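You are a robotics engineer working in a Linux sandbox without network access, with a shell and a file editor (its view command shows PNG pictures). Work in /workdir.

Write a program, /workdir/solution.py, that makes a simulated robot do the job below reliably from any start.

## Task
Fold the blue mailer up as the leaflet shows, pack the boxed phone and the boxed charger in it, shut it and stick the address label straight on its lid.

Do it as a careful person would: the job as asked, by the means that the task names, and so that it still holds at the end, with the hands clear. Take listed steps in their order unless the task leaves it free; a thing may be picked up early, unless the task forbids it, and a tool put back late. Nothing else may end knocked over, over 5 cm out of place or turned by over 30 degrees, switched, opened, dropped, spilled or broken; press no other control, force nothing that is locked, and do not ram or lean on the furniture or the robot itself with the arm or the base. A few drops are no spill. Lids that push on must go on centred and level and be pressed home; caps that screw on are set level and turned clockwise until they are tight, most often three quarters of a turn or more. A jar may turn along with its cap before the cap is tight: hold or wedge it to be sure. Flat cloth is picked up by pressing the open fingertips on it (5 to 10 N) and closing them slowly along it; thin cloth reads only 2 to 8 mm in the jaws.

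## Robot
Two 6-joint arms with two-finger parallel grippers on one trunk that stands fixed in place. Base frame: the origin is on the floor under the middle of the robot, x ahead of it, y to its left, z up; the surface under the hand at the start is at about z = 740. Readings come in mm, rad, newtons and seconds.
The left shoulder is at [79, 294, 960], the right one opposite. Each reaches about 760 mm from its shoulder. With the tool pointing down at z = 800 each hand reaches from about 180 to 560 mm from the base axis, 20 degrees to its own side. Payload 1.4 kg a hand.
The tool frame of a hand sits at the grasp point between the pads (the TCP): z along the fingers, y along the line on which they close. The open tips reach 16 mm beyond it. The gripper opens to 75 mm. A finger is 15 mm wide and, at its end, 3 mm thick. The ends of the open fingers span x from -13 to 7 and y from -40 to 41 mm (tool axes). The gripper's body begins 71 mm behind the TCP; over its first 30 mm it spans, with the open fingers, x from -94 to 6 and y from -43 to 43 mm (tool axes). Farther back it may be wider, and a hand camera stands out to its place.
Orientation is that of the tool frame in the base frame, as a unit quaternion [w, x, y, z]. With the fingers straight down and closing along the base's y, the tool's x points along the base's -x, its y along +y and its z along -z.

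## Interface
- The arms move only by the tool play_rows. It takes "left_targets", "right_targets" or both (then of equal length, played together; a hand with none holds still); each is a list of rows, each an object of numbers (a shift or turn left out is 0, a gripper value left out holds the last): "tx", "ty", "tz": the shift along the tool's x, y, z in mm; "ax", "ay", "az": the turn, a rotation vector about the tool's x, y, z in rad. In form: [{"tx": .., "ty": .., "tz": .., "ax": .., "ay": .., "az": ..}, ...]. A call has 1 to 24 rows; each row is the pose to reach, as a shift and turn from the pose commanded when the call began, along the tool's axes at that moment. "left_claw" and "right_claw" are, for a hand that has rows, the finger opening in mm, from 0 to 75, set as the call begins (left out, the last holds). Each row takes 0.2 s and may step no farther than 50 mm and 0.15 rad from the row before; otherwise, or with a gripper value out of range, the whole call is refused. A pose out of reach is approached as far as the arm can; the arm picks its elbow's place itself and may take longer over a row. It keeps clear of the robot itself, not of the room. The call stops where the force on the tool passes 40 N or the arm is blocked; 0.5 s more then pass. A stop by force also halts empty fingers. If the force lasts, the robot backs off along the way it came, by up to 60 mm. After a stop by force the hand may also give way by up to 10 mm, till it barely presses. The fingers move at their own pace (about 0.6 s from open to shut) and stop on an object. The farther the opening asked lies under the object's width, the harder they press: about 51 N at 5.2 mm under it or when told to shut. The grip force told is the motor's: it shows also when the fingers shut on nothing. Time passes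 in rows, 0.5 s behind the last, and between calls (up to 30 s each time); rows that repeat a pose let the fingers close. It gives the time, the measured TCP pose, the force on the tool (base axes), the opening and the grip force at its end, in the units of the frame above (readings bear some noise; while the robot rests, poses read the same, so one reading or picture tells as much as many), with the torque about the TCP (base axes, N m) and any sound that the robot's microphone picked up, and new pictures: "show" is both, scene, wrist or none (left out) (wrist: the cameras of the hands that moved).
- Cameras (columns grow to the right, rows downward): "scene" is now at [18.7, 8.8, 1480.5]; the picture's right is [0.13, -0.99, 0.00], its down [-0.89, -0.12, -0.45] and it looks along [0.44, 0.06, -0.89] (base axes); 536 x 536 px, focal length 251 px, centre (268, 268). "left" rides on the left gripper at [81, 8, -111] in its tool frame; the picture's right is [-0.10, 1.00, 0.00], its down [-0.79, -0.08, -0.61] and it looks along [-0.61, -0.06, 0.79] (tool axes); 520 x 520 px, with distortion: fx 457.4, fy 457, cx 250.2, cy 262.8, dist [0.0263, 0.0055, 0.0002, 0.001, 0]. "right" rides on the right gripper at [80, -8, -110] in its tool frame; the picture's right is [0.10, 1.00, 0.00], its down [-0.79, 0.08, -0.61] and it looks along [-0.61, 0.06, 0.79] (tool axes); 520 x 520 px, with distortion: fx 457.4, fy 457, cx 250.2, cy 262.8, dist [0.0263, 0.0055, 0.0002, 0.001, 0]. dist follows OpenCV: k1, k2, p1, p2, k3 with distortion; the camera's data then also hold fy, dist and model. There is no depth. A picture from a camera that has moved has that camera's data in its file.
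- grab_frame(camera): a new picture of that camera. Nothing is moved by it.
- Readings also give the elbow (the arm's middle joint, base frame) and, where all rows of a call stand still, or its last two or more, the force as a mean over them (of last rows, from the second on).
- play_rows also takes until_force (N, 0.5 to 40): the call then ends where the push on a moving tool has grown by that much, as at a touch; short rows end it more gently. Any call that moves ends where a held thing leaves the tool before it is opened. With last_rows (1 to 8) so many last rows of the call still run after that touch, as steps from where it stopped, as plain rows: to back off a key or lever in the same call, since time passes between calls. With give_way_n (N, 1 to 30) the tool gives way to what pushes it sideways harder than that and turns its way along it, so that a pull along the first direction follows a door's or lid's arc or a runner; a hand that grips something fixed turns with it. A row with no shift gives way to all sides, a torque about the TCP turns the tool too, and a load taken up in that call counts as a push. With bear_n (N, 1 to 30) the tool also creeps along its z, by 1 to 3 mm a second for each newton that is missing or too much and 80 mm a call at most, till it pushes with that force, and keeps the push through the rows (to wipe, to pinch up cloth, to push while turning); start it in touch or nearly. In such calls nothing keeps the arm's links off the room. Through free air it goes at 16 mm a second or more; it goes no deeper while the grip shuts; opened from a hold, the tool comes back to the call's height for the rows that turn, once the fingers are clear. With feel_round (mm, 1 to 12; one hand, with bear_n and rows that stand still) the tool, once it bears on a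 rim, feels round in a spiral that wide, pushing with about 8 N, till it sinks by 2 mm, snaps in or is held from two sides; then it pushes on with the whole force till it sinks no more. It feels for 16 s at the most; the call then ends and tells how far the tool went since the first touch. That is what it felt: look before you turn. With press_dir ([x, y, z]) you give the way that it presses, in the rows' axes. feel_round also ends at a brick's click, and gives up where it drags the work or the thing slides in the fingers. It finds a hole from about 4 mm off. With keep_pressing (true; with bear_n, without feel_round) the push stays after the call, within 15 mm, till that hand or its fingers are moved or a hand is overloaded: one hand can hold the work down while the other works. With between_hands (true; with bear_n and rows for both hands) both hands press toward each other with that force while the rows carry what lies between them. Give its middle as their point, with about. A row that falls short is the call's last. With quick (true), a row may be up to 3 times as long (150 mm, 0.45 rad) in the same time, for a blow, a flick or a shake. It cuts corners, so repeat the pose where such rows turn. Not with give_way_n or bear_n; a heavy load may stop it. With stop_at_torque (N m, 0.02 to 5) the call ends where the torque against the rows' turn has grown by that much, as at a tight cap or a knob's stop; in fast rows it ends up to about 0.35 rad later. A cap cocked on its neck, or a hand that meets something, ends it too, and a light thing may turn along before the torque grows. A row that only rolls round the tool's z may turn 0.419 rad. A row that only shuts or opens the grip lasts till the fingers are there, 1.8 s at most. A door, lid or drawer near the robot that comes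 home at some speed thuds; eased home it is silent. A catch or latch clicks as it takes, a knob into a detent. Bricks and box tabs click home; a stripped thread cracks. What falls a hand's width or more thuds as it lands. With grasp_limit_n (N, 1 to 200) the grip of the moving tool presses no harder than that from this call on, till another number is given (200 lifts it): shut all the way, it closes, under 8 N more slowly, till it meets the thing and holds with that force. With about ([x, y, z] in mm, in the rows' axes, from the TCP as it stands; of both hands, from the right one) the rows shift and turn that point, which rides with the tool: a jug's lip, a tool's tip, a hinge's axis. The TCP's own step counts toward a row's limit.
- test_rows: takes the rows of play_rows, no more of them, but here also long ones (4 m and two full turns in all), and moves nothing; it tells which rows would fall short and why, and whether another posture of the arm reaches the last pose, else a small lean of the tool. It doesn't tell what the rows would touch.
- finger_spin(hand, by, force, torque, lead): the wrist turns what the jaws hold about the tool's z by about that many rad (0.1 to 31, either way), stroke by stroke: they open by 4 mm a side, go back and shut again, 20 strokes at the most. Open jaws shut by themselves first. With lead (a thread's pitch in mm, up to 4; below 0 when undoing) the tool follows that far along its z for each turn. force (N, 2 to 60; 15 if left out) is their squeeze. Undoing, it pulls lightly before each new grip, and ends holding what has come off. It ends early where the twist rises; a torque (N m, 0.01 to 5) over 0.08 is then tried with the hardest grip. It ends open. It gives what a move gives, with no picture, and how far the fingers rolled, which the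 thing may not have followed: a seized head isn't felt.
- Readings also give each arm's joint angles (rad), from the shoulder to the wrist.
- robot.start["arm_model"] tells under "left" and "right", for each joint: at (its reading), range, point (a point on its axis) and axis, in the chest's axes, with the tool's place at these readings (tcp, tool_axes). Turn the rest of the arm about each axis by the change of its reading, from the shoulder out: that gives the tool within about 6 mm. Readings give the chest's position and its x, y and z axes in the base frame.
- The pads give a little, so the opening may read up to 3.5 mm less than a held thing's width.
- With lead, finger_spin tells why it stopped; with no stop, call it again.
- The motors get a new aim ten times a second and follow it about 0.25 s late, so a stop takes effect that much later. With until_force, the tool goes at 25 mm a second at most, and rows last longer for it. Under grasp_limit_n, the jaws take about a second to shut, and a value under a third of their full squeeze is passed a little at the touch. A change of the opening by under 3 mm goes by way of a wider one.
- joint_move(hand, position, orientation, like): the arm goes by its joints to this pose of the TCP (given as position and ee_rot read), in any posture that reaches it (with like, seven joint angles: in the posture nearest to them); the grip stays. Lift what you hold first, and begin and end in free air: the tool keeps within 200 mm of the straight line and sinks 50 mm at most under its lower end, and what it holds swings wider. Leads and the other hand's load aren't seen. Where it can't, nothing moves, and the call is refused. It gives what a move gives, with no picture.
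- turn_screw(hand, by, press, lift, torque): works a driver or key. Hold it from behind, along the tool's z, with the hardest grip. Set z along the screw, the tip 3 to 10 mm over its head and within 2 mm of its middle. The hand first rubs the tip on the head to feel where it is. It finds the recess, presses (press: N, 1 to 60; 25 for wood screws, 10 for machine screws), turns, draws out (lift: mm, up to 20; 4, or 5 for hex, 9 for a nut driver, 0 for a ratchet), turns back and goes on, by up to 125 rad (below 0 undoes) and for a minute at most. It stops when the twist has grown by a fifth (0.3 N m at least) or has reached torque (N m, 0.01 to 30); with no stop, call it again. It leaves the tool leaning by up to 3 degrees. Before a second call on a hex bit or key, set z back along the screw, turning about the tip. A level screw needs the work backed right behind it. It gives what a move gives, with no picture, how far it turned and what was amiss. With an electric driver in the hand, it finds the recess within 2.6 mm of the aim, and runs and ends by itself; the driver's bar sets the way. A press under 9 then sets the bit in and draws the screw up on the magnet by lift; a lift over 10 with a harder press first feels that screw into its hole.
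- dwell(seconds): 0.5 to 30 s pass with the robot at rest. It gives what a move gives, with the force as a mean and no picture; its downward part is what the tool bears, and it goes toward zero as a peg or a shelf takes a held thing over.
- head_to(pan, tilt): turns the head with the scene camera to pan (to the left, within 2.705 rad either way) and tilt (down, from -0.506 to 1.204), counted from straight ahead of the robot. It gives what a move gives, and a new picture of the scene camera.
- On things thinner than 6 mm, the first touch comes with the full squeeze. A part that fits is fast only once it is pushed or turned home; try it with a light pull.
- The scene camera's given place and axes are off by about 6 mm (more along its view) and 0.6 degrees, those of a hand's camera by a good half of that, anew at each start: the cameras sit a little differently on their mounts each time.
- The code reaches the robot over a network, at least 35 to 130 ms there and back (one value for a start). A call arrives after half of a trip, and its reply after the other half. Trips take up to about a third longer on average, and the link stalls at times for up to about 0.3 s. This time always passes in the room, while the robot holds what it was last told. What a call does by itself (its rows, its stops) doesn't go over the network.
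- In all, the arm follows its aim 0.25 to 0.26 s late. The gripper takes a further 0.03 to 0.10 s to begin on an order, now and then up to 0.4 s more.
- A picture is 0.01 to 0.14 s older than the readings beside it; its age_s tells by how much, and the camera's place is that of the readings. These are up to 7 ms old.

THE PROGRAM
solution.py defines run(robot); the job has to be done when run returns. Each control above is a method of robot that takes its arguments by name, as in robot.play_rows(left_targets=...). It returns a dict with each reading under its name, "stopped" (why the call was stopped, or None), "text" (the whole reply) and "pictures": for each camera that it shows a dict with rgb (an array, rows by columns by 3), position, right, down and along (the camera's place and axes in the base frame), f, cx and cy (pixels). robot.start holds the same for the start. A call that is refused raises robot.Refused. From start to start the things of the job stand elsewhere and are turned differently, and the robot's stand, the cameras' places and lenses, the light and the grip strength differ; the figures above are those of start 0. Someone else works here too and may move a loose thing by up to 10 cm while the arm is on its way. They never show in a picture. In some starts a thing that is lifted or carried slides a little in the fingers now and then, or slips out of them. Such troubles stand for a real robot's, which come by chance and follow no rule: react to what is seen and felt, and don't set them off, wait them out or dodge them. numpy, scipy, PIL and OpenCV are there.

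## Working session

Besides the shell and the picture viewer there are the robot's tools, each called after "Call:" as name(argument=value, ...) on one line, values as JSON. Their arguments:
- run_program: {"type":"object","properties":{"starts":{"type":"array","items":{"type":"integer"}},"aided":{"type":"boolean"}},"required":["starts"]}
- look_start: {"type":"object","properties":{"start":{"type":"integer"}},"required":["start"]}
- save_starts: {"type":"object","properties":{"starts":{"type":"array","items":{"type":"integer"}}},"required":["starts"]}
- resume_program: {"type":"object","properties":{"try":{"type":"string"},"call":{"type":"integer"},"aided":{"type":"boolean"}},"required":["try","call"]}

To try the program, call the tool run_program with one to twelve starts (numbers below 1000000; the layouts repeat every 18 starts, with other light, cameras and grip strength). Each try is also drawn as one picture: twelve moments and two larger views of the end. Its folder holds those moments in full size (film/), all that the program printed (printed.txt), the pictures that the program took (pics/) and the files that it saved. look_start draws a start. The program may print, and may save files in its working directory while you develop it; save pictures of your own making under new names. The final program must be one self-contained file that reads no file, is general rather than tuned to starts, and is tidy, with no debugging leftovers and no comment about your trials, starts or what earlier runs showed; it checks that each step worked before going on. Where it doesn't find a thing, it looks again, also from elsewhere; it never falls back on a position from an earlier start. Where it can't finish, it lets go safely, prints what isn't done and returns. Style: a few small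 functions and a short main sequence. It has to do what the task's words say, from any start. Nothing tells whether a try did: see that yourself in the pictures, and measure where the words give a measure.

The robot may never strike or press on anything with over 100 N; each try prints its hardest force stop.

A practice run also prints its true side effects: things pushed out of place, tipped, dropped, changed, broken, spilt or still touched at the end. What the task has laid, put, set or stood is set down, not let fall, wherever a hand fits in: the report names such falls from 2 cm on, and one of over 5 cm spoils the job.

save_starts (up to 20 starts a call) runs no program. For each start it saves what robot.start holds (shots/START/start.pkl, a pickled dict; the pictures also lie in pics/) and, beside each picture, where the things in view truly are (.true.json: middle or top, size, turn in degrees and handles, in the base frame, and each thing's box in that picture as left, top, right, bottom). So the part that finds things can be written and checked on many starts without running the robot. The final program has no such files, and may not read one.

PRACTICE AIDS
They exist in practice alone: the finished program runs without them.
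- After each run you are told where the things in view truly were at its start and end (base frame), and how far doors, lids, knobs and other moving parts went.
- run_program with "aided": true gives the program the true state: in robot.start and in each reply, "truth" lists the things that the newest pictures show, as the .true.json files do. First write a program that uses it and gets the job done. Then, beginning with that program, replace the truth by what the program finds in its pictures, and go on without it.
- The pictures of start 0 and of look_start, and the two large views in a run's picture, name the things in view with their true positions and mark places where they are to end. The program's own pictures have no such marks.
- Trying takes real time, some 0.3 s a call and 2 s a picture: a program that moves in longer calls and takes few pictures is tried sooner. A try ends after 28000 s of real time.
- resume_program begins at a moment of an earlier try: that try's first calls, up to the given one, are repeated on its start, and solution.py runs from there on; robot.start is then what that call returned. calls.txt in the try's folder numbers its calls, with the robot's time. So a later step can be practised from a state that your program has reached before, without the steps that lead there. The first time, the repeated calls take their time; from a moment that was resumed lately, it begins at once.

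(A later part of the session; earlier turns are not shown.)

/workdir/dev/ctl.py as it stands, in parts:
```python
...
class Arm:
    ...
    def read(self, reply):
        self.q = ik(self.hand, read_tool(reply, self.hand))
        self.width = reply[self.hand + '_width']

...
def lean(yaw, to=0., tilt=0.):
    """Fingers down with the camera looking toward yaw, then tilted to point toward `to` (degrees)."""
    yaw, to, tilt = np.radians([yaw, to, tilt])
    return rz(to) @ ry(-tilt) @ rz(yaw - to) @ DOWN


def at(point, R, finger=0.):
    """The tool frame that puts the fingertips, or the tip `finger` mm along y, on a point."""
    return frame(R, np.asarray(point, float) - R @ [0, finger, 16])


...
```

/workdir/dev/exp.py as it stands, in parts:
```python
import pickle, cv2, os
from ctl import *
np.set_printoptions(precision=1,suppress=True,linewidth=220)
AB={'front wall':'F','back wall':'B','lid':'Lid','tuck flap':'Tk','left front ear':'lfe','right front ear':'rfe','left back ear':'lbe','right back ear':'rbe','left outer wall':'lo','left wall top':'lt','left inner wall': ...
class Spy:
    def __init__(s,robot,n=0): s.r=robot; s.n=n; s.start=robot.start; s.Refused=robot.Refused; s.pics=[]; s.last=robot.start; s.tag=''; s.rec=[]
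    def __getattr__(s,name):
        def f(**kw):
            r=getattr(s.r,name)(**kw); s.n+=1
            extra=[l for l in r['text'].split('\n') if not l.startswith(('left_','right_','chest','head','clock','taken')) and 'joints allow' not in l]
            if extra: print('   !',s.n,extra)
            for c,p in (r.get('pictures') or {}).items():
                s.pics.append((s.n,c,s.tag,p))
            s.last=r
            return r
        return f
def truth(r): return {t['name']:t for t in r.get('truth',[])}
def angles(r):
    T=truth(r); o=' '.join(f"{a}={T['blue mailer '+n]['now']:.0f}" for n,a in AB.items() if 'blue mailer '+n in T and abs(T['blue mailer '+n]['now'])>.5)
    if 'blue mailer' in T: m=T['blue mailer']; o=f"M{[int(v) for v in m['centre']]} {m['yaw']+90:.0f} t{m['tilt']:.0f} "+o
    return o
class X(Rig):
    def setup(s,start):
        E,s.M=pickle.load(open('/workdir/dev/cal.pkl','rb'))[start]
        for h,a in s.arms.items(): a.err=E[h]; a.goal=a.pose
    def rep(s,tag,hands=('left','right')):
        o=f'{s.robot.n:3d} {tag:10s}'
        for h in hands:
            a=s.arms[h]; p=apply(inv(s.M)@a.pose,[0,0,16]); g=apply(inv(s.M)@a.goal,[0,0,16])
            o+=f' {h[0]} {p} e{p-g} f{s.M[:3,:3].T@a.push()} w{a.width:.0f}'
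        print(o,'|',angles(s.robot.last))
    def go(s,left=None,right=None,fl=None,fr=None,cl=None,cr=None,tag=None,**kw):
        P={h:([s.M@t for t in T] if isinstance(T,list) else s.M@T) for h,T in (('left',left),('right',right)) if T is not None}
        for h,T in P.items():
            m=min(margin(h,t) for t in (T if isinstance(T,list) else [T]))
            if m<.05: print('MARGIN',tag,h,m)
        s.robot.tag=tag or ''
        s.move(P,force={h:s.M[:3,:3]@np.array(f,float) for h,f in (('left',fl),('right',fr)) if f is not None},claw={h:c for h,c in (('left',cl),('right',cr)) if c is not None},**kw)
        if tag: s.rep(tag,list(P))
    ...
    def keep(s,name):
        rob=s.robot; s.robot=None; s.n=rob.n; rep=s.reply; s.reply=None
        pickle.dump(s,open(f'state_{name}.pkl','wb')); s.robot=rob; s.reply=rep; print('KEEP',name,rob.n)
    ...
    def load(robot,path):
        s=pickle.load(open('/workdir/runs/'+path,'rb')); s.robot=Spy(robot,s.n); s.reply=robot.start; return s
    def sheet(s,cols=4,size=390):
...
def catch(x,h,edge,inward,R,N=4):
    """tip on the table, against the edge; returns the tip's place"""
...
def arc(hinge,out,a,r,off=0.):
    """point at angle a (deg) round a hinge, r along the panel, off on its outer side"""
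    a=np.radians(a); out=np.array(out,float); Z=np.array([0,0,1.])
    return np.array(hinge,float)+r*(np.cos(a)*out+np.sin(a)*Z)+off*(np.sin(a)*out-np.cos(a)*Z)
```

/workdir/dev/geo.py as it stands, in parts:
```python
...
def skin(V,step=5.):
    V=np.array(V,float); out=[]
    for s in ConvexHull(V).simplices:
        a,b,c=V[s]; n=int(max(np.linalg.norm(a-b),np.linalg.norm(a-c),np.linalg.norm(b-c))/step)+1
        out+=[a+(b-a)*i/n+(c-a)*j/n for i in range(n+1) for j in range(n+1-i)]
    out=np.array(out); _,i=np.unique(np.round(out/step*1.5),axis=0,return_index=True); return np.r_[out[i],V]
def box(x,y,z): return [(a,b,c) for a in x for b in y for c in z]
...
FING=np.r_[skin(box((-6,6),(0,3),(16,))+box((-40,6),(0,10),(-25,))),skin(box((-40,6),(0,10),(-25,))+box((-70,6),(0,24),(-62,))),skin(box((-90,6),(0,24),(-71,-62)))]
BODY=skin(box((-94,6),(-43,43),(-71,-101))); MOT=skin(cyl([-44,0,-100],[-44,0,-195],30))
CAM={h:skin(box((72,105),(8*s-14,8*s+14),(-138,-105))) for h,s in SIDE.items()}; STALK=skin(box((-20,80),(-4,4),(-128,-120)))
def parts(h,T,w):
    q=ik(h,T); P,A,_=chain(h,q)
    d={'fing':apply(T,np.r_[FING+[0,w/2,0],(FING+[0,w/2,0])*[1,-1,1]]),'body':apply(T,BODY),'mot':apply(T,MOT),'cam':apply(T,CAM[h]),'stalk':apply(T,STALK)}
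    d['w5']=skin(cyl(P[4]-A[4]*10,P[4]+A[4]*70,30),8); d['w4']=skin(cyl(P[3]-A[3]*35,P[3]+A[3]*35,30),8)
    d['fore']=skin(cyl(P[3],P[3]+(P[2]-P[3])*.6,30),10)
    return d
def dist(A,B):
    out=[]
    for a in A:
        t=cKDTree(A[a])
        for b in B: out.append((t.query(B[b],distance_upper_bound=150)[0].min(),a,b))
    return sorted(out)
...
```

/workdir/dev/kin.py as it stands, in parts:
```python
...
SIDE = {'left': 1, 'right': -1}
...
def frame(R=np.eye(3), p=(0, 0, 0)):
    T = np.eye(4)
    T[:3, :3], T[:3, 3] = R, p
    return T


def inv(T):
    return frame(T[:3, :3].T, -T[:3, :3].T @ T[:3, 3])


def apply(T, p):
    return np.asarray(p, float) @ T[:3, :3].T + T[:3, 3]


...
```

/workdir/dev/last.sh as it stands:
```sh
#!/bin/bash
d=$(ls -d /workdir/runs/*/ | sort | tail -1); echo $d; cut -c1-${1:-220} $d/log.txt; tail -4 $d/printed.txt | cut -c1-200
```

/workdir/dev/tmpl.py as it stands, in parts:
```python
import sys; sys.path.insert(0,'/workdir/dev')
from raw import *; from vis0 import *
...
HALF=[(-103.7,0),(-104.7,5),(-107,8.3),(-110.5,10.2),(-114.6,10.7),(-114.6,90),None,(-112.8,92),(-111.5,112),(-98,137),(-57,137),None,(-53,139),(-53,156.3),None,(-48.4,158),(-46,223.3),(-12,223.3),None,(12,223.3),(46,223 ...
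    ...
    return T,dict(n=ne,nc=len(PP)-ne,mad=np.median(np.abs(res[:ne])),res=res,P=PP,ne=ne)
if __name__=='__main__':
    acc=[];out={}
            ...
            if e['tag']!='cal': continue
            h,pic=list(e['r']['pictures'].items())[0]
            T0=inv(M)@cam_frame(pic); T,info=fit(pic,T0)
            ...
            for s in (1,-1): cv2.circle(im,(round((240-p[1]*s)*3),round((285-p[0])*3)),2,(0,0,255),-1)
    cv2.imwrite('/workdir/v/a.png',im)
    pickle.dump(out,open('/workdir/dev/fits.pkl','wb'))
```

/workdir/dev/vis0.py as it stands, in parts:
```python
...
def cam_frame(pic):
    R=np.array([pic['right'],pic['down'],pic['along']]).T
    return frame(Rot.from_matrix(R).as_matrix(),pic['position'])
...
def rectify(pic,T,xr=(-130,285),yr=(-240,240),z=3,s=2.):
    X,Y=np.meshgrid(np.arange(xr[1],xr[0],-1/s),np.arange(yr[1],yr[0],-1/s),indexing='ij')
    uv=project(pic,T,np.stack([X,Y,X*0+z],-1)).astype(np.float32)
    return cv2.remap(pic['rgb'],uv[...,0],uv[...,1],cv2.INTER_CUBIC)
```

Call:
run_program(starts=[0], aided=true)

```text
start 0: the program ran to its end; ended at 87 s after 35 calls; force stops 0; side effects: pc mailer front is still touched; picture: runs/015_start0/film.png
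truly, at the start (base frame, mm): blue mailer middle [376.0, 36.0, 741.0], turned -86.0 degrees; boxed phone middle [547.0, -158.0, 749.0], turned 46.0 degrees; blue mailer inside top [380.0, 37.0, 743.0], turned -86.0 degrees; boxed charger middle [366.0, -279.0, 750.0], turned 77.0 degrees; address label middle [414.0, 384.0, 815.0], turned -90.0 degrees; blue mailer left wall top middle [363.0, 196.0, 741.0], turned to -0.0 degrees (shut 90.0, open 0.0); blue mailer left outer wall middle [366.0, 161.0, 741.0], turned to -0.0 degrees (shut 90.0, open 0.0); blue mailer left inner wall middle [360.0, 229.0, 741.0], turned to -0.0 degrees (shut 90.0, open 0.0); blue mailer left front ear middle [286.0, 142.0, 741.0], turned to -0.0 degrees (shut 90.0, open 0.0); blue mailer left back ear middle [448.0, 155.0, 741.0], turned to 0.0 degrees (shut 90.0, open 0.0); blue mailer front wall middle [293.0, 30.0, 741.0], turned to 0.0 degrees (shut 90.0, open 0.0); blue mailer right front ear middle [303.0, -82.0, 741.0], turned to -0.0 degrees (shut 90.0, open 0.0); blue mailer back wall middle [459.0, 43.0, 741.0], turned to -0.0 degrees (shut 90.0, open 0.0); blue mailer left lid wing middle [531.0, 154.0, 741.0], turned to 0.0 degrees (shut 90.0, open 0.0); label feeder middle [457.0, 384.0, 777.0], turned -90.0 degrees; blue mailer right inner wall middle [391.0, -157.0, 741.0], turned to -0.0 degrees (shut 90.0, open 0.0)
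truly, at the end (base frame, mm): blue mailer middle [376.0, 36.0, 742.0], turned -86.0 degrees; boxed phone middle [547.0, -158.0, 749.0], turned 46.0 degrees; blue mailer inside top [380.0, 36.0, 743.0], turned -86.0 degrees; boxed charger middle [366.0, -279.0, 750.0], turned 77.0 degrees; address label middle [414.0, 384.0, 815.0], turned -90.0 degrees; blue mailer left front ear middle [285.0, 142.0, 742.0], turned to 0.1 degrees (shut 90.0, open 0.0); blue mailer right front ear middle [301.0, -61.0, 764.0], turned to 88.1 degrees (shut 90.0, open 0.0); blue mailer front wall middle [293.0, 30.0, 741.0], turned to 0.1 degrees (shut 90.0, open 0.0); blue mailer right outer wall middle [385.0, -89.0, 742.0], turned to -0.0 degrees (shut 90.0, open 0.0); blue mailer right wall top middle [388.0, -123.0, 742.0], turned to -0.0 degrees (shut 90.0, open 0.0); blue mailer left outer wall middle [366.0, 161.0, 742.0], turned to 0.1 degrees (shut 90.0, open 0.0); blue mailer right inner wall middle [391.0, -157.0, 742.0], turned to -0.0 degrees (shut 90.0, open 0.0); blue mailer left wall top middle [363.0, 195.0, 742.0], turned to -0.0 degrees (shut 90.0, open 0.0); blue mailer left inner wall middle [360.0, 229.0, 742.0], turned to -0.0 degrees (shut 90.0, open 0.0); blue mailer left back ear middle [448.0, 155.0, 742.0], turned to -0.0 degrees (shut 90.0, open 0.0); blue mailer right back ear middle [466.0, -70.0, 742.0], turned to -0.0 degrees (shut 90.0, open 0.0)
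truly, parts that move: blue mailer left wall top turns from 90 (shut) to 0 (open) degrees: -0 at the start, -0 to -0 on the way, -0 at the end; blue mailer left outer wall turns from 90 (shut) to 0 (open) degrees: -0 at the start, -0 to 0.1 on the way, 0.1 at the end; blue mailer left inner wall turns from 90 (shut) to 0 (open) degrees: -0 at the start, -0 to -0 on the way, -0 at the end; blue mailer left front ear turns from 90 (shut) to 0 (open) degrees: -0 at the start, -0 to 0.1 on the way, 0.1 at the end; blue mailer left back ear turns from 90 (shut) to 0 (open) degrees: 0 at the start, 0 to 0 on the way, -0 at the end; blue mailer front wall turns from 90 (shut) to 0 (open) degrees: 0 at the start, 0 to 0.1 on the way, 0.1 at the end; blue mailer right front ear turns from 90 (shut) to 0 (open) degrees: -0 at the start, -0 to 169.4 on the way, 88.1 at the end; blue mailer back wall turns from 90 (shut) to 0 (open) degrees: -0 at the start, -0 to -0 on the way, -0 at the end
```

```bash
cd /workdir && dev/last.sh
```

```text
/workdir/runs/015_start0/
  4 hold       l [-71.6  76.3   2.8] e[ 3.4  4.3 -0.2] f[ -0.4  -3.4 -20.7] w0 | M[376, 36, 742] 4 t0 
  7 down       r [ -77.1 -144.4    1.2] e[0.9 1.6 0.2] f[-0.3  0.2 -3. ] w0 | M[376, 36, 742] 4 t0 
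  8 in         r [ -77.5 -138.6    1.4] e[0.5 0.4 0.2] f[-0.2  1.9 -1.8] w0 | M[376, 36, 742] 4 t0 
  9 in         r [ -77.6 -137.2    1.6] e[0.4 1.8 0.4] f[-0.   5.9 -3.4] w0 | M[376, 36, 742] 4 t0 
 10 lift8      r [ -77.4 -136.1    7.4] e[ 0.6  0.6 -0.7] f[0.1 6.6 0.8] w0 | M[376, 36, 742] 4 t0 rfe=6
 11 lift16     r [ -77.5 -135.2   14.5] e[ 0.5  0.2 -0. ] f[0.1 6.8 0.3] w0 | M[376, 36, 742] 4 t0 rfe=15
 12 lift22     r [ -77.7 -134.1   17.4] e[ 0.3 -0.4 -1.8] f[0.  6.4 1. ] w0 | M[376, 36, 742] 4 t0 rfe=19
 13 lift28     r [ -77.6 -132.5   22.3] e[ 0.4 -0.9 -1.4] f[-0.   6.4  0.7] w0 | M[376, 36, 742] 4 t0 rfe=25
 14 lift34     r [ -77.6 -130.    26.4] e[ 0.4 -0.9 -1.4] f[-0.   6.4  0. ] w0 | M[376, 36, 742] 4 t0 rfe=31
 15 lift40     r [ -77.6 -127.4   30.7] e[ 0.4 -1.3 -1.1] f[-0.   6.2 -1.4] w0 | M[376, 36, 742] 4 t0 rfe=37
 16 off        r [ -78.  -145.9   31.2] e[-0.  -2.1 -1.4] f[-0.   0.3  1.5] w0 | M[376, 36, 742] 4 t0 rfe=14
 19 under      r [ -78.6 -135.7    2.2] e[-0.6 -5.7 -1.8] f[-0.3  3.4 -3.2] w0 | M[376, 36, 742] 5 t0 rfe=10
KEEP ear 19
 20 to50       r [ -78.5 -124.5   26. ] e[-0.5 -7.8 -2.7] f[-0.2  2.8 -1. ] w0 | M[376, 36, 742] 5 t0 rfe=42
 21 rel        r [ -79.3 -133.4    1.9] e[-1.3 -3.4 -2.1] f[-0.2  0.5  0.6] w0 | M[376, 36, 742] 5 t0 rfe=14
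 22 to70       r [ -78.6 -108.2   35.3] e[-0.6 -2.4 -0.8] f[0.1 0.7 0.1] w0 | M[376, 36, 742] 5 t0 rfe=66
 23 rel        r [ -80.9 -132.8    2. ] e[-2.9 -2.8 -2. ] f[0.1 0.3 0.5] w0 | M[376, 36, 742] 5 t0 rfe=31
 24 to90       r [-78.5 -95.5  38.4] e[-0.5 -2.5 -1.1] f[ 0.2  1.2 -0.3] w0 | M[376, 36, 742] 5 t0 rfe=87
 25 rel        r [ -80.4 -132.2    2. ] e[-2.4 -2.2 -2. ] f[0.2 0.4 0.3] w0 | M[376, 36, 742] 5 t0 rfe=42
 26 to110      r [-78.4 -82.6  36.2] e[-0.4 -2.7 -2. ] f[-0.3  1.5 -1.7] w0 | M[376, 36, 742] 5 t0 rfe=108
 27 rel        r [ -80.  -131.5    2. ] e[-2.  -1.5 -2. ] f[-0.   0.   0.3] w0 | M[376, 36, 742] 5 t0 rfe=54
 28 to130      r [-77.8 -69.9  31.6] e[ 0.2 -2.1 -0.9] f[ 0.1  1.8 -1.7] w0 | M[376, 36, 742] 4 t0 rfe=128
 29 rel        r [ -80.6 -131.3    2.2] e[-2.6 -1.3 -1.8] f[ 0.1 -0.3  1.1] w0 | M[376, 36, 742] 4 t0 rfe=65
 30 to150      r [-78.9 -58.5  21.6] e[-0.9  0.1 -1.5] f[0.2 0.  0.4] w0 | M[376, 36, 742] 4 t0 rfe=152
 31 rel        r [ -80.  -131.     2.1] e[-2.  -1.  -1.9] f[ 0.1 -0.3  0.8] w0 | M[376, 36, 742] 4 t0 rfe=78
 32 to170      r [-78.5 -54.   11.6] e[-0.5 -0.9  0.6] f[-0.1  0.8 -0.7] w0 | M[376, 36, 742] 4 t0 rfe=169
 33 rel        r [ -81.  -131.2    2. ] e[-3.  -1.2 -2. ] f[ 0.3 -0.4  1.2] w0 | M[376, 36, 742] 4 t0 rfe=88
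    snap 34 right  M[376, 36, 742] 4 t0 rfe=88
M[376, 36, 742] 4 t0 rfe=88
```

```bash
cd /workdir
cat > dev/lay.py <<'EOF'
import sys,json,glob,pickle; sys.path.insert(0,'/workdir/dev')
from tmpl import *
def layout(s):
    T={}
    for f in glob.glob(f'/workdir/shots/{s}/pics/*.true.json'):
        for t in json.load(open(f))['things']: T[t['name']]=t
    return T
def rect(t):
    a=np.radians(t['yaw']); c=np.array(t['centre'][:2]); R=rz(a)[:2,:2]
    return np.array([c+R@[i*t['size'][0]/2,j*t['size'][1]/2] for i,j in ((1,1),(1,-1),(-1,-1),(-1,1))])
if __name__=='__main__':
    ims=[]
    for s in range(18):
        st=pickle.load(open(f'/workdir/shots/{s}/start.pkl','rb')); p=st['pictures']['scene']; T=layout(s)
        sc=.3; im=rectify(p,cam_frame(p),xr=(50,900),yr=(-700,800),z=740,s=sc)[:,:,::-1].copy()
        px=lambda P:np.round(np.c_[(800-P[:,1])*sc,(900-P[:,0])*sc]).astype(np.int32)
        for n in ('boxed phone','boxed charger','label feeder','address label','mailer leaflet'):
            if n in T: cv2.polylines(im,[px(rect(T[n]))],True,(0,0,255))
        m=T['blue mailer']; M=frame(rz(np.radians(m['yaw']+90)),m['centre']); H=np.array([[*q,0] for q in HALF if q]); H=np.r_[H,H[::-1]*[1,-1,1]]
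        cv2.polylines(im,[px(apply(M,H))],True,(0,255,255))
        for y in (300,-300,0): cv2.circle(im,tuple(px(np.array([[60,y]]))[0].tolist()),3,(0,255,0),-1)
        cv2.putText(im,f"{s}: {m['centre'][:2]} {m['yaw']+90:.0f}",(4,14),0,.5,(0,255,255),1); ims.append(im)
    cv2.imwrite('/workdir/v/a.png',np.vstack([np.hstack(ims[i:i+3]) for i in range(0,18,3)]))
EOF
python dev/lay.py
```

```text
(no output)
```

View /workdir/v/a.png

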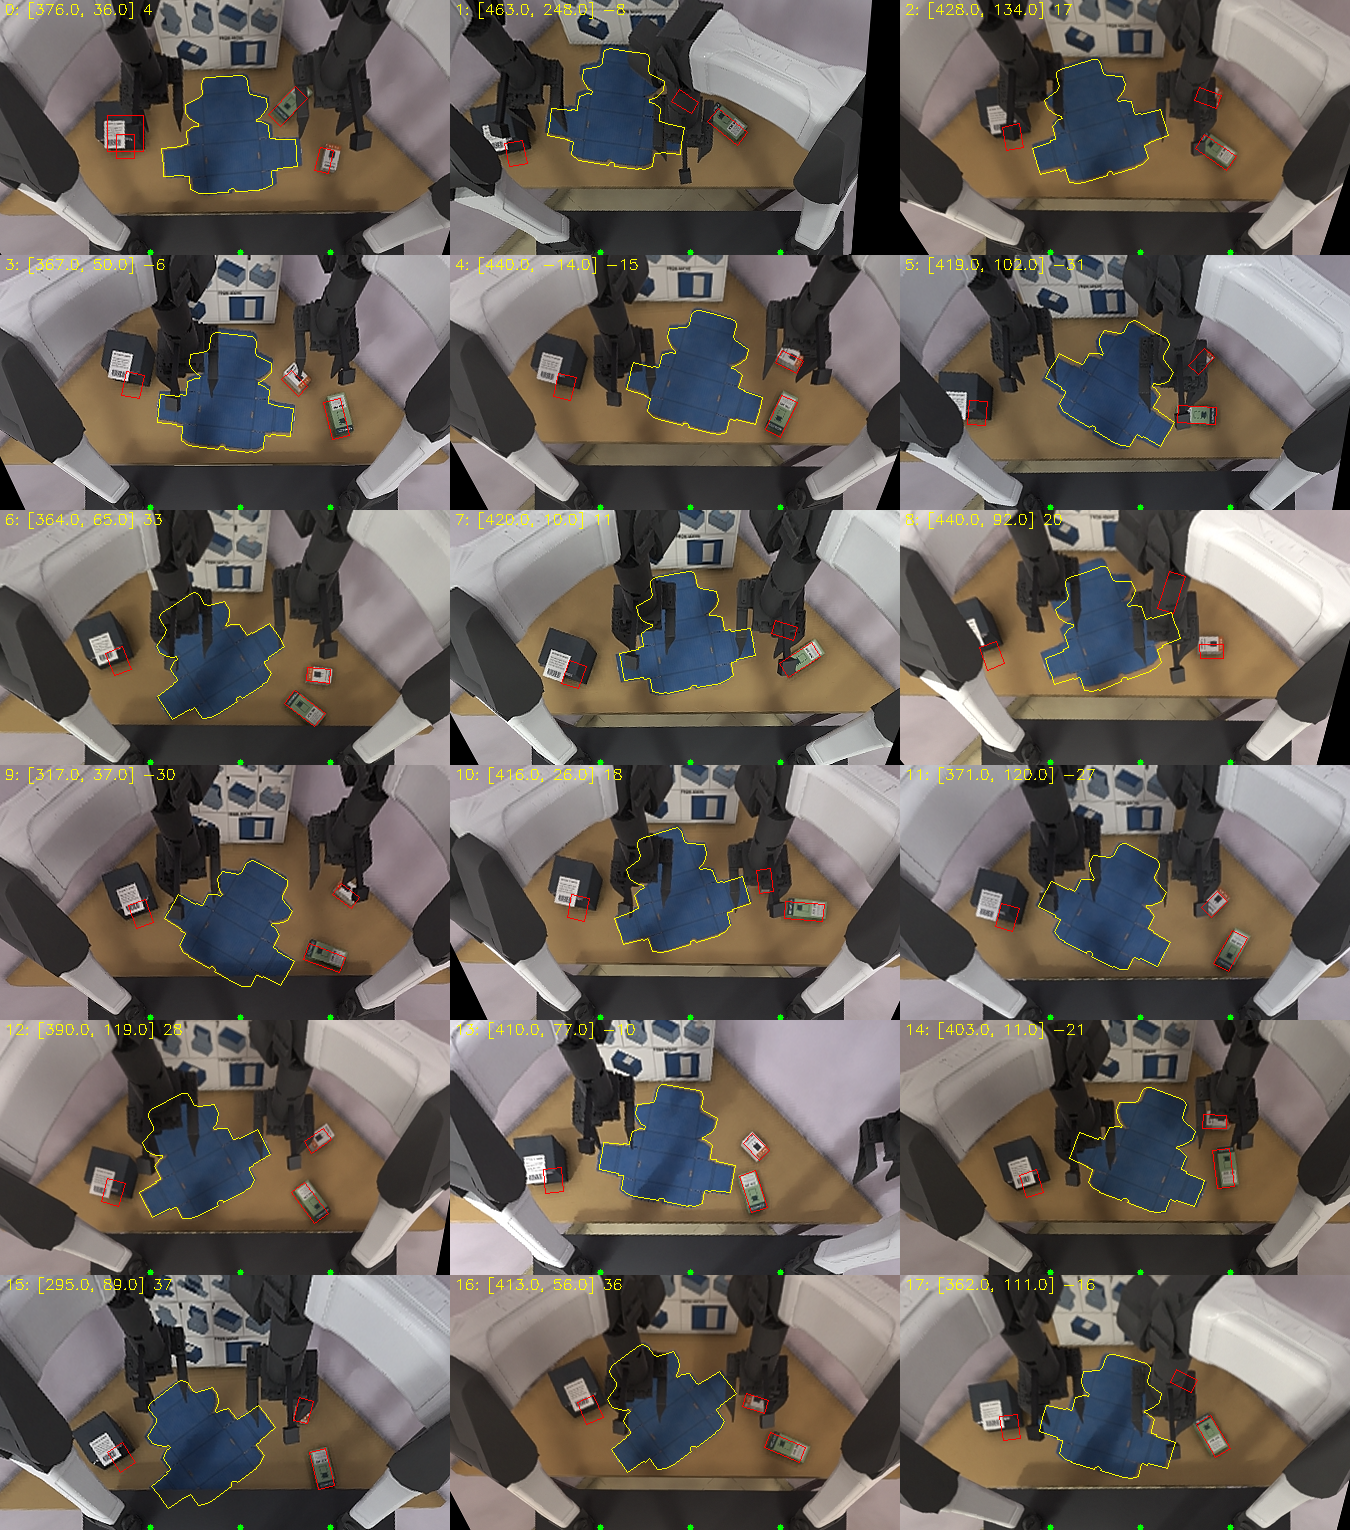

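```bash
cd /workdir && cat > solution.py <<'EOF'
import sys; sys.path.insert(0,'/workdir/dev')
from exp import *
def run(robot):
    x=X.load(robot,'015_start0/state_ear.pkl')
    hg=[-78,-90,1.5]; o=[0,-1,0]; R=lean(0,90,35); r=38
    x.go(right=[at(arc(hg,o,b,r,3),R) for b in range(10,171,10)],step=8,tag='170',show='both')
    x.go(right=at(arc(hg,o,178,r,3),R),fr=[0,0,-6],step=8,tag='178')
    x.go(right=[at(arc(hg,o,b,r,3),R) for b in range(170,69,-10)],step=15,tag='rel')
    R=lean(0)
    x.go(right=[at([-78,-110,70],R),at([-78,-70,70],R),at([-78,-70,38],R)],step=15,tag='over')
    for a in (80,70,55,40,20,5):
        x.go(right=[at(arc(hg,o,b,r,-4),R) for b in (110,100,90,80,70,55,40,20,5) if b>=a],step=8,tag=f'back{a}')
        x.go(right=[at(arc(hg,o,b,r,-4),R) for b in (110,100,90,80,70,55,40,20,5)[::-1] if b>=a],step=15,tag='rel')
EOF
```

```text
(no output)
```

Call:
resume_program(try="015_start0", call=19, aided=true)

```text
start 0: the program ran to its end; ended at 61 s after 16 calls; force stops 0; side effects: pc mailer front is still touched; picture: runs/016_start0/film.png
truly, at the start (base frame, mm): blue mailer middle [376.0, 36.0, 741.0], turned -86.0 degrees; boxed phone middle [547.0, -158.0, 749.0], turned 46.0 degrees; blue mailer inside top [380.0, 37.0, 743.0], turned -86.0 degrees; boxed charger middle [366.0, -279.0, 750.0], turned 77.0 degrees; address label middle [414.0, 384.0, 815.0], turned -90.0 degrees; blue mailer left wall top middle [363.0, 196.0, 741.0], turned to -0.0 degrees (shut 90.0, open 0.0); blue mailer left outer wall middle [366.0, 161.0, 741.0], turned to -0.0 degrees (shut 90.0, open 0.0); blue mailer left inner wall middle [360.0, 229.0, 741.0], turned to -0.0 degrees (shut 90.0, open 0.0); blue mailer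 left front ear middle [286.0, 142.0, 741.0], turned to -0.0 degrees (shut 90.0, open 0.0); blue mailer left back ear middle [448.0, 155.0, 741.0], turned to 0.0 degrees (shut 90.0, open 0.0); blue mailer front wall middle [293.0, 30.0, 741.0], turned to 0.0 degrees (shut 90.0, open 0.0); blue mailer right front ear middle [303.0, -82.0, 741.0], turned to -0.0 degrees (shut 90.0, open 0.0); blue mailer back wall middle [459.0, 43.0, 741.0], turned to -0.0 degrees (shut 90.0, open 0.0); blue mailer left lid wing middle [531.0, 154.0, 741.0], turned to 0.0 degrees (shut 90.0, open 0.0); label feeder middle [457.0, 384.0, 777.0], turned -90.0 degrees; blue mailer right inner wall middle [391.0, -157.0, 741.0], turned to -0.0 degrees (shut 90.0, open 0.0)
truly, at the end (base frame, mm): blue mailer middle [376.0, 36.0, 742.0], turned -86.0 degrees; boxed phone middle [547.0, -158.0, 749.0], turned 46.0 degrees; blue mailer inside top [380.0, 36.0, 743.0], turned -86.0 degrees; boxed charger middle [366.0, -279.0, 750.0], turned 77.0 degrees; address label middle [414.0, 384.0, 815.0], turned -90.0 degrees; blue mailer left front ear middle [285.0, 142.0, 741.0], turned to 0.1 degrees (shut 90.0, open 0.0); blue mailer right front ear middle [303.0, -78.0, 755.0], turned to 36.3 degrees (shut 90.0, open 0.0); blue mailer front wall middle [293.0, 30.0, 741.0], turned to 0.0 degrees (shut 90.0, open 0.0); blue mailer left outer wall middle [366.0, 161.0, 742.0], turned to 0.1 degrees (shut 90.0, open 0.0); blue mailer right outer wall middle [385.0, -89.0, 742.0], turned to -0.0 degrees (shut 90.0, open 0.0); blue mailer left wall top middle [363.0, 195.0, 742.0], turned to -0.0 degrees (shut 90.0, open 0.0); blue mailer right wall top middle [388.0, -123.0, 742.0], turned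 to -0.0 degrees (shut 90.0, open 0.0); blue mailer left inner wall middle [360.0, 229.0, 742.0], turned to -0.0 degrees (shut 90.0, open 0.0); blue mailer right inner wall middle [391.0, -157.0, 742.0], turned to -0.0 degrees (shut 90.0, open 0.0); blue mailer left back ear middle [448.0, 155.0, 742.0], turned to -0.0 degrees (shut 90.0, open 0.0); blue mailer right back ear middle [466.0, -70.0, 742.0], turned to -0.0 degrees (shut 90.0, open 0.0)
truly, parts that move: blue mailer left wall top turns from 90 (shut) to 0 (open) degrees: -0 at the start, -0 to -0 on the way, -0 at the end; blue mailer left outer wall turns from 90 (shut) to 0 (open) degrees: -0 at the start, -0 to 0.1 on the way, 0.1 at the end; blue mailer left inner wall turns from 90 (shut) to 0 (open) degrees: -0 at the start, -0 to -0 on the way, -0 at the end; blue mailer left front ear turns from 90 (shut) to 0 (open) degrees: -0 at the start, -0 to 0.1 on the way, 0.1 at the end; blue mailer left back ear turns from 90 (shut) to 0 (open) degrees: 0 at the start, 0 to 0 on the way, -0 at the end; blue mailer front wall turns from 90 (shut) to 0 (open) degrees: 0 at the start, 0 to 0 on the way, 0 at the end; blue mailer right front ear turns from 90 (shut) to 0 (open) degrees: -0 at the start, -0 to 172 on the way, 36.3 at the end; blue mailer back wall turns from 90 (shut) to 0 (open) degrees: -0 at the start, -0 to -0 on the way, -0 at the end
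```

```bash
cd /workdir && dev/last.sh
```

```text
/workdir/runs/016_start0/
 20 170        r [-78.8 -54.4   9.7] e[-0.8 -1.3 -1.4] f[ 0.1  0.9 -0.6] w0 | M[376, 36, 742] 5 t0 rfe=172
 21 178        r [-78.4 -55.4   7.7] e[-0.4 -3.3  1.9] f[ 0.3  2.5 -7.5] w0 | M[376, 36, 742] 5 t0 rfe=172
 22 rel        r [ -79.1 -106.1   35.3] e[-1.1 -0.3 -0.9] f[ 0.2 -0.8  1.8] w0 | M[376, 36, 742] 5 t0 rfe=93
 23 over       r [-80.5 -70.1  35.7] e[-2.5 -0.1 -2.3] f[ 0.1 -0.1 -0. ] w0 | M[376, 36, 742] 5 t0 rfe=93
 24 back80     r [-77.9 -94.7  38.5] e[ 0.1 -2.1 -1.1] f[ 0.  -0.3  0.7] w0 | M[376, 36, 742] 5 t0 rfe=77
 25 rel        r [-77.7 -74.7  35.4] e[ 0.3 -1.5 -0.5] f[-0.2 -0.1 -0.8] w0 | M[376, 36, 742] 5 t0 rfe=77
 26 back70     r [ -77.6 -100.3   37.1] e[ 0.4 -1.1 -1.5] f[ 0.  -0.3  1.2] w0 | M[376, 36, 742] 5 t0 rfe=68
 27 rel        r [-78.9 -73.1  34. ] e[-0.9  0.1 -1.8] f[ 0.  -0.4  1.1] w0 | M[376, 36, 742] 5 t0 rfe=73
 28 back55     r [ -77.4 -109.    34. ] e[ 0.6 -0.5 -0.9] f[ 0.  -0.2  0.7] w0 | M[376, 36, 742] 5 t0 rfe=54
 29 rel        r [-79.2 -73.3  35.9] e[-1.2 -0.   0. ] f[ 0.  -0.3  0.4] w0 | M[376, 36, 742] 5 t0 rfe=73
 30 back40     r [ -78.1 -116.1   28.8] e[-0.1  0.4 -0.1] f[ 0.  -0.1  0.5] w0 | M[376, 36, 742] 5 t0 rfe=41
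 31 rel        r [-79.4 -72.7  35. ] e[-1.4  0.6 -0.8] f[ 0.1 -0.1  0.2] w0 | M[376, 36, 742] 5 t0 rfe=71
 32 back20     r [ -77.2 -122.8   17.4] e[ 0.8  1.5 -0.9] f[-0.1 -0.1 -0.8] w0 | M[376, 36, 742] 5 t0 rfe=20
 33 rel        r [-79.3 -73.7  34.1] e[-1.3 -0.5 -1.7] f[ 0.1 -0.1  0.5] w0 | M[376, 36, 742] 4 t0 rfe=52
 34 back5      r [ -78.3 -126.5    7.7] e[-0.3  1.  -1.1] f[-0.1 -0.3  0.6] w0 | M[376, 36, 742] 4 t0 rfe=5
 35 rel        r [-79.7 -72.8  35. ] e[-1.7  0.5 -0.8] f[ 0.1 -0.2  0.8] w0 | M[376, 36, 742] 4 t0 rfe=36
```

```bash
cd /workdir
cat > dev/box.py <<'EOF'
from kin import *

UP = np.array([0, 0, 1.])
# panel: parent, a point on its crease, the way it runs from there, its outline on the flat blank
PANELS = {'base': (None, (0, 0), (1, 0), [(-51.6, -93.2), (51.6, -93.2), (51.6, 93.2), (-51.6, 93.2)]),
          'front': ('base', (-51.6, 0), (-1, 0), [(-51.6, -90), (-51.6, 90), (-114.6, 90), (-114.6, -90)]),
          'back': ('base', (51.6, 0), (1, 0), [(51.6, -90), (114.2, -90), (114.2, 90), (51.6, 90)]),
          'lid': ('back', (114.2, 0), (1, 0), [(114.2, -82.5), (215, -82.5), (215, 82.5), (114.2, 82.5)]),
          'tuck': ('lid', (215, 0), (1, 0), [(215, -77.3), (251, -77.3), (261, -74.3), (268, -67.3), (271, -57),
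                                             (271, 57), (268, 67.3), (261, 74.3), (251, 77.3), (215, 77.3)])}
for s in (1, -1):
    for name, parent, y, outline in (
            ('front ear', 'front', 90, [(-112.8, 90), (-55, 90), (-54.5, 132), (-58, 137), (-98, 137), (-111.5, 112)]),
            ('back ear', 'back', 90, [(55, 90), (112.8, 90), (111.5, 112), (98, 137), (58, 137), (54.5, 132)]),
            ('wing', 'lid', 82.5, [(116, 82.5), (207.2, 82.5), (188.3, 136), (158, 136), (139.5, 124), (127.3, 110.5), (120.3, 97)]),
            ('outer', 'base', 93.2, [(-51.6, 93.2), (51.6, 93.2), (53, 156.3), (-53, 156.3)]),
            ('top', ('outer', s), 156.3, [(-48.4, 156.3), (48.4, 156.3), (48.2, 163), (-48.2, 163)]),
            ('inner', ('top', s), 163, [(-48.2, 163), (48.2, 163), (46, 223.3), (-46, 223.3)])):
        PANELS[name, s] = (parent, (0, y * s), (0, s), [(a, b * s) for a, b in outline][::s])


def folded(angles):
    """The frame that carries each panel's points from the flat blank to where they are at these angles (degrees)."""
    frames = {None: np.eye(4)}
    for name, (parent, point, out, _) in PANELS.items():
        R = Rot.from_rotvec(np.cross([*out, 0], UP) * np.radians(angles.get(name, 0))).as_matrix()
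        pivot = np.array([*point, 1.5])
        frames[name] = frames[parent] @ frame(R, pivot - R @ pivot)
    return frames
EOF
cat >> dev/geo.py <<'EOF'
EOF
python - <<'EOF'
import re
s=open('/workdir/dev/geo.py').read()
s=s[:s.index("if __name__")]
s=s.replace("BODY=skin(box((-94,6),(-43,43),(-71,-101)))","RACK=skin(box((-70,-20),(-57,57),(-73,-88)))\nBODY=skin(box((-94,6),(-43,43),(-71,-101)))")
s=s.replace("'body':apply(T,BODY)","'body':apply(T,np.r_[BODY,RACK] if w<45 else BODY)")
s+='''
from box import *
def boxdist(P,angles):
    """distance of points (mailer frame) to each panel"""
    F=folded(angles); out={}
    for n,(_,_,_,poly) in PANELS.items():
        Q=apply(inv(F[n]),P); A=np.array(poly,float); E=np.roll(A,-1,0)-A; N=np.c_[E[:,1],-E[:,0]]/np.linalg.norm(E,axis=1)[:,None]
        N*=np.sign(((A-A.mean(0))*N).sum(1))[:,None]
        d=np.maximum(((Q[:,None,:2]-A)*N).sum(2).max(1),0); out[n]=np.hypot(d,np.maximum(np.abs(Q[:,2]-1.5)-1.5,0))
    return out
def touching(h,T,w,M,angles,lim=4):
    o=[]
    for part,P in parts(h,T,w).items():
        if part in('fore','w4','w5'): continue
        Q=apply(inv(M),P); far=np.linalg.norm(apply(inv(T),P)[:,2:]-16,axis=1)>14
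        for n,d in boxdist(Q[far],angles).items():
            if d.min()<lim: o.append(f"{h[0]}.{part}~{n if isinstance(n,str) else n[0]+'+-'[n[1]<0]}:{d.min():.0f}")
        if Q[far,2].min()<lim: o.append(f'{h[0]}.{part}~table:{Q[far,2].min():.0f}')
    return o
'''
open('/workdir/dev/geo.py','w').write(s)
s=open('/workdir/dev/exp.py').read()
s=s.replace("from ctl import *","from ctl import *\nfrom box import *\nimport geo")
s=s.replace("        print(o,'|',angles(s.robot.last))","        print(o,'|',angles(s.robot.last),s.check())\n    def check(s):\n        A=s.known(); L,R=[s.arms[h] for h in SIDE]; d=geo.dist(geo.parts('left',L.pose,L.width),geo.parts('right',R.pose,R.width))[0]\n        o=[f'{d[1]}~{d[2]}:{d[0]:.0f}'] if d[0]<20 else []\n        return ' '.join(o+[t for h in SIDE for t in geo.touching(h,s.arms[h].pose,s.arms[h].width,s.M,A)])\n    def known(s):\n        s.A=getattr(s,'A',{})\n        for n,t in truth(s.robot.last).items():\n            if 'now' in t and n[12:] in KEY: s.A[KEY[n[12:]]]=t['now']\n        return s.A")
s=s.replace("class Spy:","KEY={'front wall':'front','back wall':'back','lid':'lid','tuck flap':'tuck',**{f'{h} {a}':(b,s) for h,s in SIDE.items() for a,b in (('front ear','front ear'),('back ear','back ear'),('outer wall','outer'),('wall top','top'),('inner wall','inner'),('lid wing','wing'))}}\nclass Spy:")
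open('/workdir/dev/exp.py','w').write(s)
EOF
cat > solution.py <<'EOF'
import sys; sys.path.insert(0,'/workdir/dev')
from exp import *
def run(robot):
    x=X(Spy(robot)); x.setup('start0')
    H=lean(90,70,30)
    x.go(right=at([-20,17,60],H),left=at([215,120,140],lean(-70,0,15)),cl=0,cr=0)
    x.go(right=at([-20,17,12],H),step=15,settle=1)
    x.go(right=at([-20,17,3],H),fr=[1,0,-20],step=4,tag='hold',show='both')
    n=np.array([.943,.333,0]); e=np.array([201,100,0.])
    R=lean(-70,20,15)
    p=catch(x,'left',e,-n,R,5)
    for a in (5,12,20,30,45,60,75,90):
        F=folded({'back':a,'lid':min(a*.6,10)})['lid']; R=lean(-70,20,max(0,15-a/3))
        x.go(left=at(apply(F,p),R),fl=F[:3,:3]@(-6*n+[0,0,min(a/10,1.5)]),step=8,tag=f'lift{a}',show='both' if a in(30,90) else 'none')
    x.keep('b90')
    x.go(right=[at([-25,10,25],H),at([-120,-170,120],H)],step=25,tag='leave')
    for a in (105,120,135,150,160):
        F=folded({'back':a,'lid':8})['lid']
        x.go(left=at(apply(F,p),R),fl=[0,0,-np.interp(a,[105,135,160],[6,3,2])],step=12,tag=f'lift{a}',show='both' if a in(135,160) else 'none')
    x.go(left=at(apply(F,p)+[0,80,40],R),step=12,tag='off',show='both')
    x.sheet()
EOF
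```

```text
(no output)
```

Call:
run_program(starts=[0], aided=true)

```text
start 0: the program ran to its end; ended at 52 s after 24 calls; force stops 0; side effects: pc mailer is still touched; picture: runs/017_start0/film.png
truly, at the start (base frame, mm): blue mailer middle [376.0, 36.0, 741.0], turned -86.0 degrees; boxed phone middle [547.0, -158.0, 749.0], turned 46.0 degrees; blue mailer inside top [380.0, 37.0, 743.0], turned -86.0 degrees; boxed charger middle [366.0, -279.0, 750.0], turned 77.0 degrees; address label middle [414.0, 384.0, 815.0], turned -90.0 degrees; blue mailer left wall top middle [363.0, 196.0, 741.0], turned to -0.0 degrees (shut 90.0, open 0.0); blue mailer left outer wall middle [366.0, 161.0, 741.0], turned to -0.0 degrees (shut 90.0, open 0.0); blue mailer left inner wall middle [360.0, 229.0, 741.0], turned to -0.0 degrees (shut 90.0, open 0.0); blue mailer left front ear middle [286.0, 142.0, 741.0], turned to -0.0 degrees (shut 90.0, open 0.0); blue mailer left back ear middle [448.0, 155.0, 741.0], turned to 0.0 degrees (shut 90.0, open 0.0); blue mailer front wall middle [293.0, 30.0, 741.0], turned to 0.0 degrees (shut 90.0, open 0.0); blue mailer right front ear middle [303.0, -82.0, 741.0], turned to -0.0 degrees (shut 90.0, open 0.0); blue mailer back wall middle [459.0, 43.0, 741.0], turned to -0.0 degrees (shut 90.0, open 0.0); blue mailer left lid wing middle [531.0, 154.0, 741.0], turned to 0.0 degrees (shut 90.0, open 0.0); label feeder middle [457.0, 384.0, 777.0], turned -90.0 degrees; blue mailer right inner wall middle [391.0, -157.0, 741.0], turned to -0.0 degrees (shut 90.0, open 0.0)
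truly, at the end (base frame, mm): blue mailer middle [372.0, 30.0, 741.0], turned -85.0 degrees; boxed phone middle [547.0, -158.0, 749.0], turned 46.0 degrees; blue mailer inside top [376.0, 30.0, 743.0], turned -85.0 degrees; boxed charger middle [366.0, -279.0, 750.0], turned 77.0 degrees; address label middle [414.0, 384.0, 815.0], turned -90.0 degrees; blue mailer front wall middle [290.0, 22.0, 742.0], turned to 0.0 degrees (shut 90.0, open 0.0); blue mailer back wall middle [455.0, 38.0, 745.0], turned to 6.7 degrees (shut 90.0, open 0.0); blue mailer left front ear middle [280.0, 134.0, 742.0], turned to 0.0 degrees (shut 90.0, open 0.0); blue mailer right front ear middle [302.0, -90.0, 742.0], turned to 0.0 degrees (shut 90.0, open 0.0); blue mailer left outer wall middle [360.0, 154.0, 742.0], turned to 0.0 degrees (shut 90.0, open 0.0); blue mailer right outer wall middle [384.0, -95.0, 742.0], turned to 0.0 degrees (shut 90.0, open 0.0); blue mailer left back ear middle [442.0, 150.0, 745.0], turned to 0.0 degrees (shut 90.0, open 0.0); blue mailer left wall top middle [357.0, 189.0, 742.0], turned to -0.0 degrees (shut 90.0, open 0.0); blue mailer right wall top middle [387.0, -129.0, 742.0], turned to -0.0 degrees (shut 90.0, open 0.0); blue mailer lid middle [535.0, 46.0, 753.0], turned to -1.5 degrees (shut 90.0, open 0.0); blue mailer left inner wall middle [353.0, 223.0, 742.0], turned to -0.0 degrees (shut 90.0, open 0.0)
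truly, parts that move: blue mailer left wall top turns from 90 (shut) to 0 (open) degrees: -0 at the start, -0 to -0 on the way, -0 at the end; blue mailer left outer wall turns from 90 (shut) to 0 (open) degrees: -0 at the start, -0 to -0 on the way, 0 at the end; blue mailer left inner wall turns from 90 (shut) to 0 (open) degrees: -0 at the start, -0 to -0 on the way, -0 at the end; blue mailer left front ear turns from 90 (shut) to 0 (open) degrees: -0 at the start, -0 to -0 on the way, 0 at the end; blue mailer left back ear turns from 90 (shut) to 0 (open) degrees: 0 at the start, 0 to 0 on the way, 0 at the end; blue mailer front wall turns from 90 (shut) to 0 (open) degrees: 0 at the start, 0 to 0 on the way, 0 at the end; blue mailer right front ear turns from 90 (shut) to 0 (open) degrees: -0 at the start, -0 to -0 on the way, 0 at the end; blue mailer back wall turns from 90 (shut) to 0 (open) degrees: -0 at the start, -0 to 29.6 on the way, 6.7 at the end
```

```bash
cd /workdir && dev/last.sh
```

```text
/workdir/runs/017_start0/
  4 hold       r [-25.4  10.8   1.3] e[-5.4 -6.2 -1.7] f[  1.3   1.  -21.4] w0 | M[376, 36, 741] 4 t0  
  7 down       l [207.5 104.4   1.9] e[-2.   1.4  0.9] f[ 0.6 -0.1 -2.3] w0 | M[376, 36, 741] 4 t0  
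  8 in         l [204.  103.    0.3] e[ 1.1  2.4 -1.5] f[-2.6 -1.1  0.7] w0 | M[376, 36, 741] 4 t0  
  9 in         l [201.5 102.5  -0.6] e[-1.4  1.9 -2.5] f[-5.5 -2.   0.1] w0 | M[376, 36, 741] 4 t0  
 10 lift5      l [199.1 100.6  16.2] e[-1.6 -1.9 -0.8] f[-5.4 -1.7 -0. ] w0 | M[376, 36, 741] 4 t0 B=4 Lid=3 lw=2 
 11 lift12     l [193.8 100.1  38.4] e[-2.1 -2.4 -2.8] f[-6.2 -1.8  0.6] w0 | M[376, 36, 741] 4 t0 B=10 Lid=8 lw=6 
 12 lift20     l [185.8 100.   60.9] e[-1.2 -2.5 -3.8] f[-6.8 -1.8  1.4] w0 | M[376, 36, 741] 5 t0 B=16 Lid=12 lw=7 
 13 lift30     l [168.9  99.9  91. ] e[-5.1 -2.6  3.7] f[-4.1 -1.4 -3.4] w0 | M[376, 36, 741] 5 t0 B=30 Lid=12 lw=6 
MARGIN lift45 left 0.027437989385626027
 14 lift45     l [120.8  91.1 103.8] e[-26.9 -11.4 -12.2] f[-0.1 -0.2 -0.9] w0 | M[376, 36, 741] 5 t0 B=6 Lid=-2 
 15 lift60     l [ 88.6  91.2 118.5] e[-26.2 -11.4 -18.5] f[ 0.1 -0.2  1.1] w0 | M[376, 36, 741] 5 t0 B=6 Lid=-2 
 16 lift75     l [ 60.4  91.1 131.2] e[-17.1 -11.5 -17.5] f[0.2 0.1 1.4] w0 | M[376, 36, 741] 5 t0 B=6 
 17 lift90     l [ 34.2  88.1 134.8] e[ -4.3 -14.5 -15.6] f[ 0.3  0.3 -0.1] w0 | M[376, 36, 741] 5 t0 B=6 Lid=-2 
KEEP b90 17
   ! 18 ['right hand out of reach, approached as far as the arm can: row 3 (row 3: the arm would meet the other arm; short by 28.0 mm and 0.07 rad)']
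 18 leave      r [-31.    3.    7.4] e[  89.   173.  -112.6] f[-37.8 -45.5 132.4] w0 | M[372, 31, 741] 5 t0 B=7 
   ! 19 ['left hand out of reach, approached as far as the arm can: row 1 (row 1: the arm would meet the other arm; short by 14.0 mm and 0.035 rad)']
 19 lift105    l [ 34.   88.  134.7] e[ 30.8 -14.6  -8.4] f[  2.    2.5 -16. ] w0 | M[372, 30, 741] 5 t0 B=7 
   ! 20 ['left hand out of reach, approached as far as the arm can: row 1 (row 1: the arm would meet the other arm; short by 9.0 mm and 0.0 rad)']
 20 lift120    l [ 33.9  88.  134.7] e[ 65.7 -14.6   8.9] f[  3.8   2.6 -32.9] w0 | M[372, 30, 741] 5 t0 B=7 
   ! 21 ['left hand out of reach, approached as far as the arm can: row 1 (row 1: the arm would meet the other arm; short by 8.0 mm and 0.0 rad)']
 21 lift135    l [ 33.8  87.9 134.7] e[ 94.9 -14.7  34.7] f[  6.1   2.4 -51.4] w0 | M[372, 30, 741] 5 t0 B=7 
   ! 22 ['left hand out of reach, approached as far as the arm can: row 1 (row 1: the arm would meet the other arm; short by 12.0 mm and 0.0 rad)']
 22 lift150    l [ 34.1  87.6 136.4] e[116.8 -14.9  68.9] f[  8.9   2.1 -73.9] w0 | M[372, 30, 741] 5 t0 B=7 
   ! 23 ['left hand out of reach, approached as far as the arm can: row 1 (row 1: the arm would meet the other arm; short by 8.0 mm and 0.0 rad)']
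 23 lift160    l [ 33.8  87.6 136.5] e[125.9 -15.   93.4] f[ 11.1   1.7 -88.6] w0 | M[372, 30, 741] 5 t0 B=7 
 24 off        l [ 42.7 166.5 181.6] e[134.8 -16.1  98.5] f[ 13.6   7.1 -90.9] w0 | M[372, 30, 741] 5 t0 B=7 Lid=-2 
```

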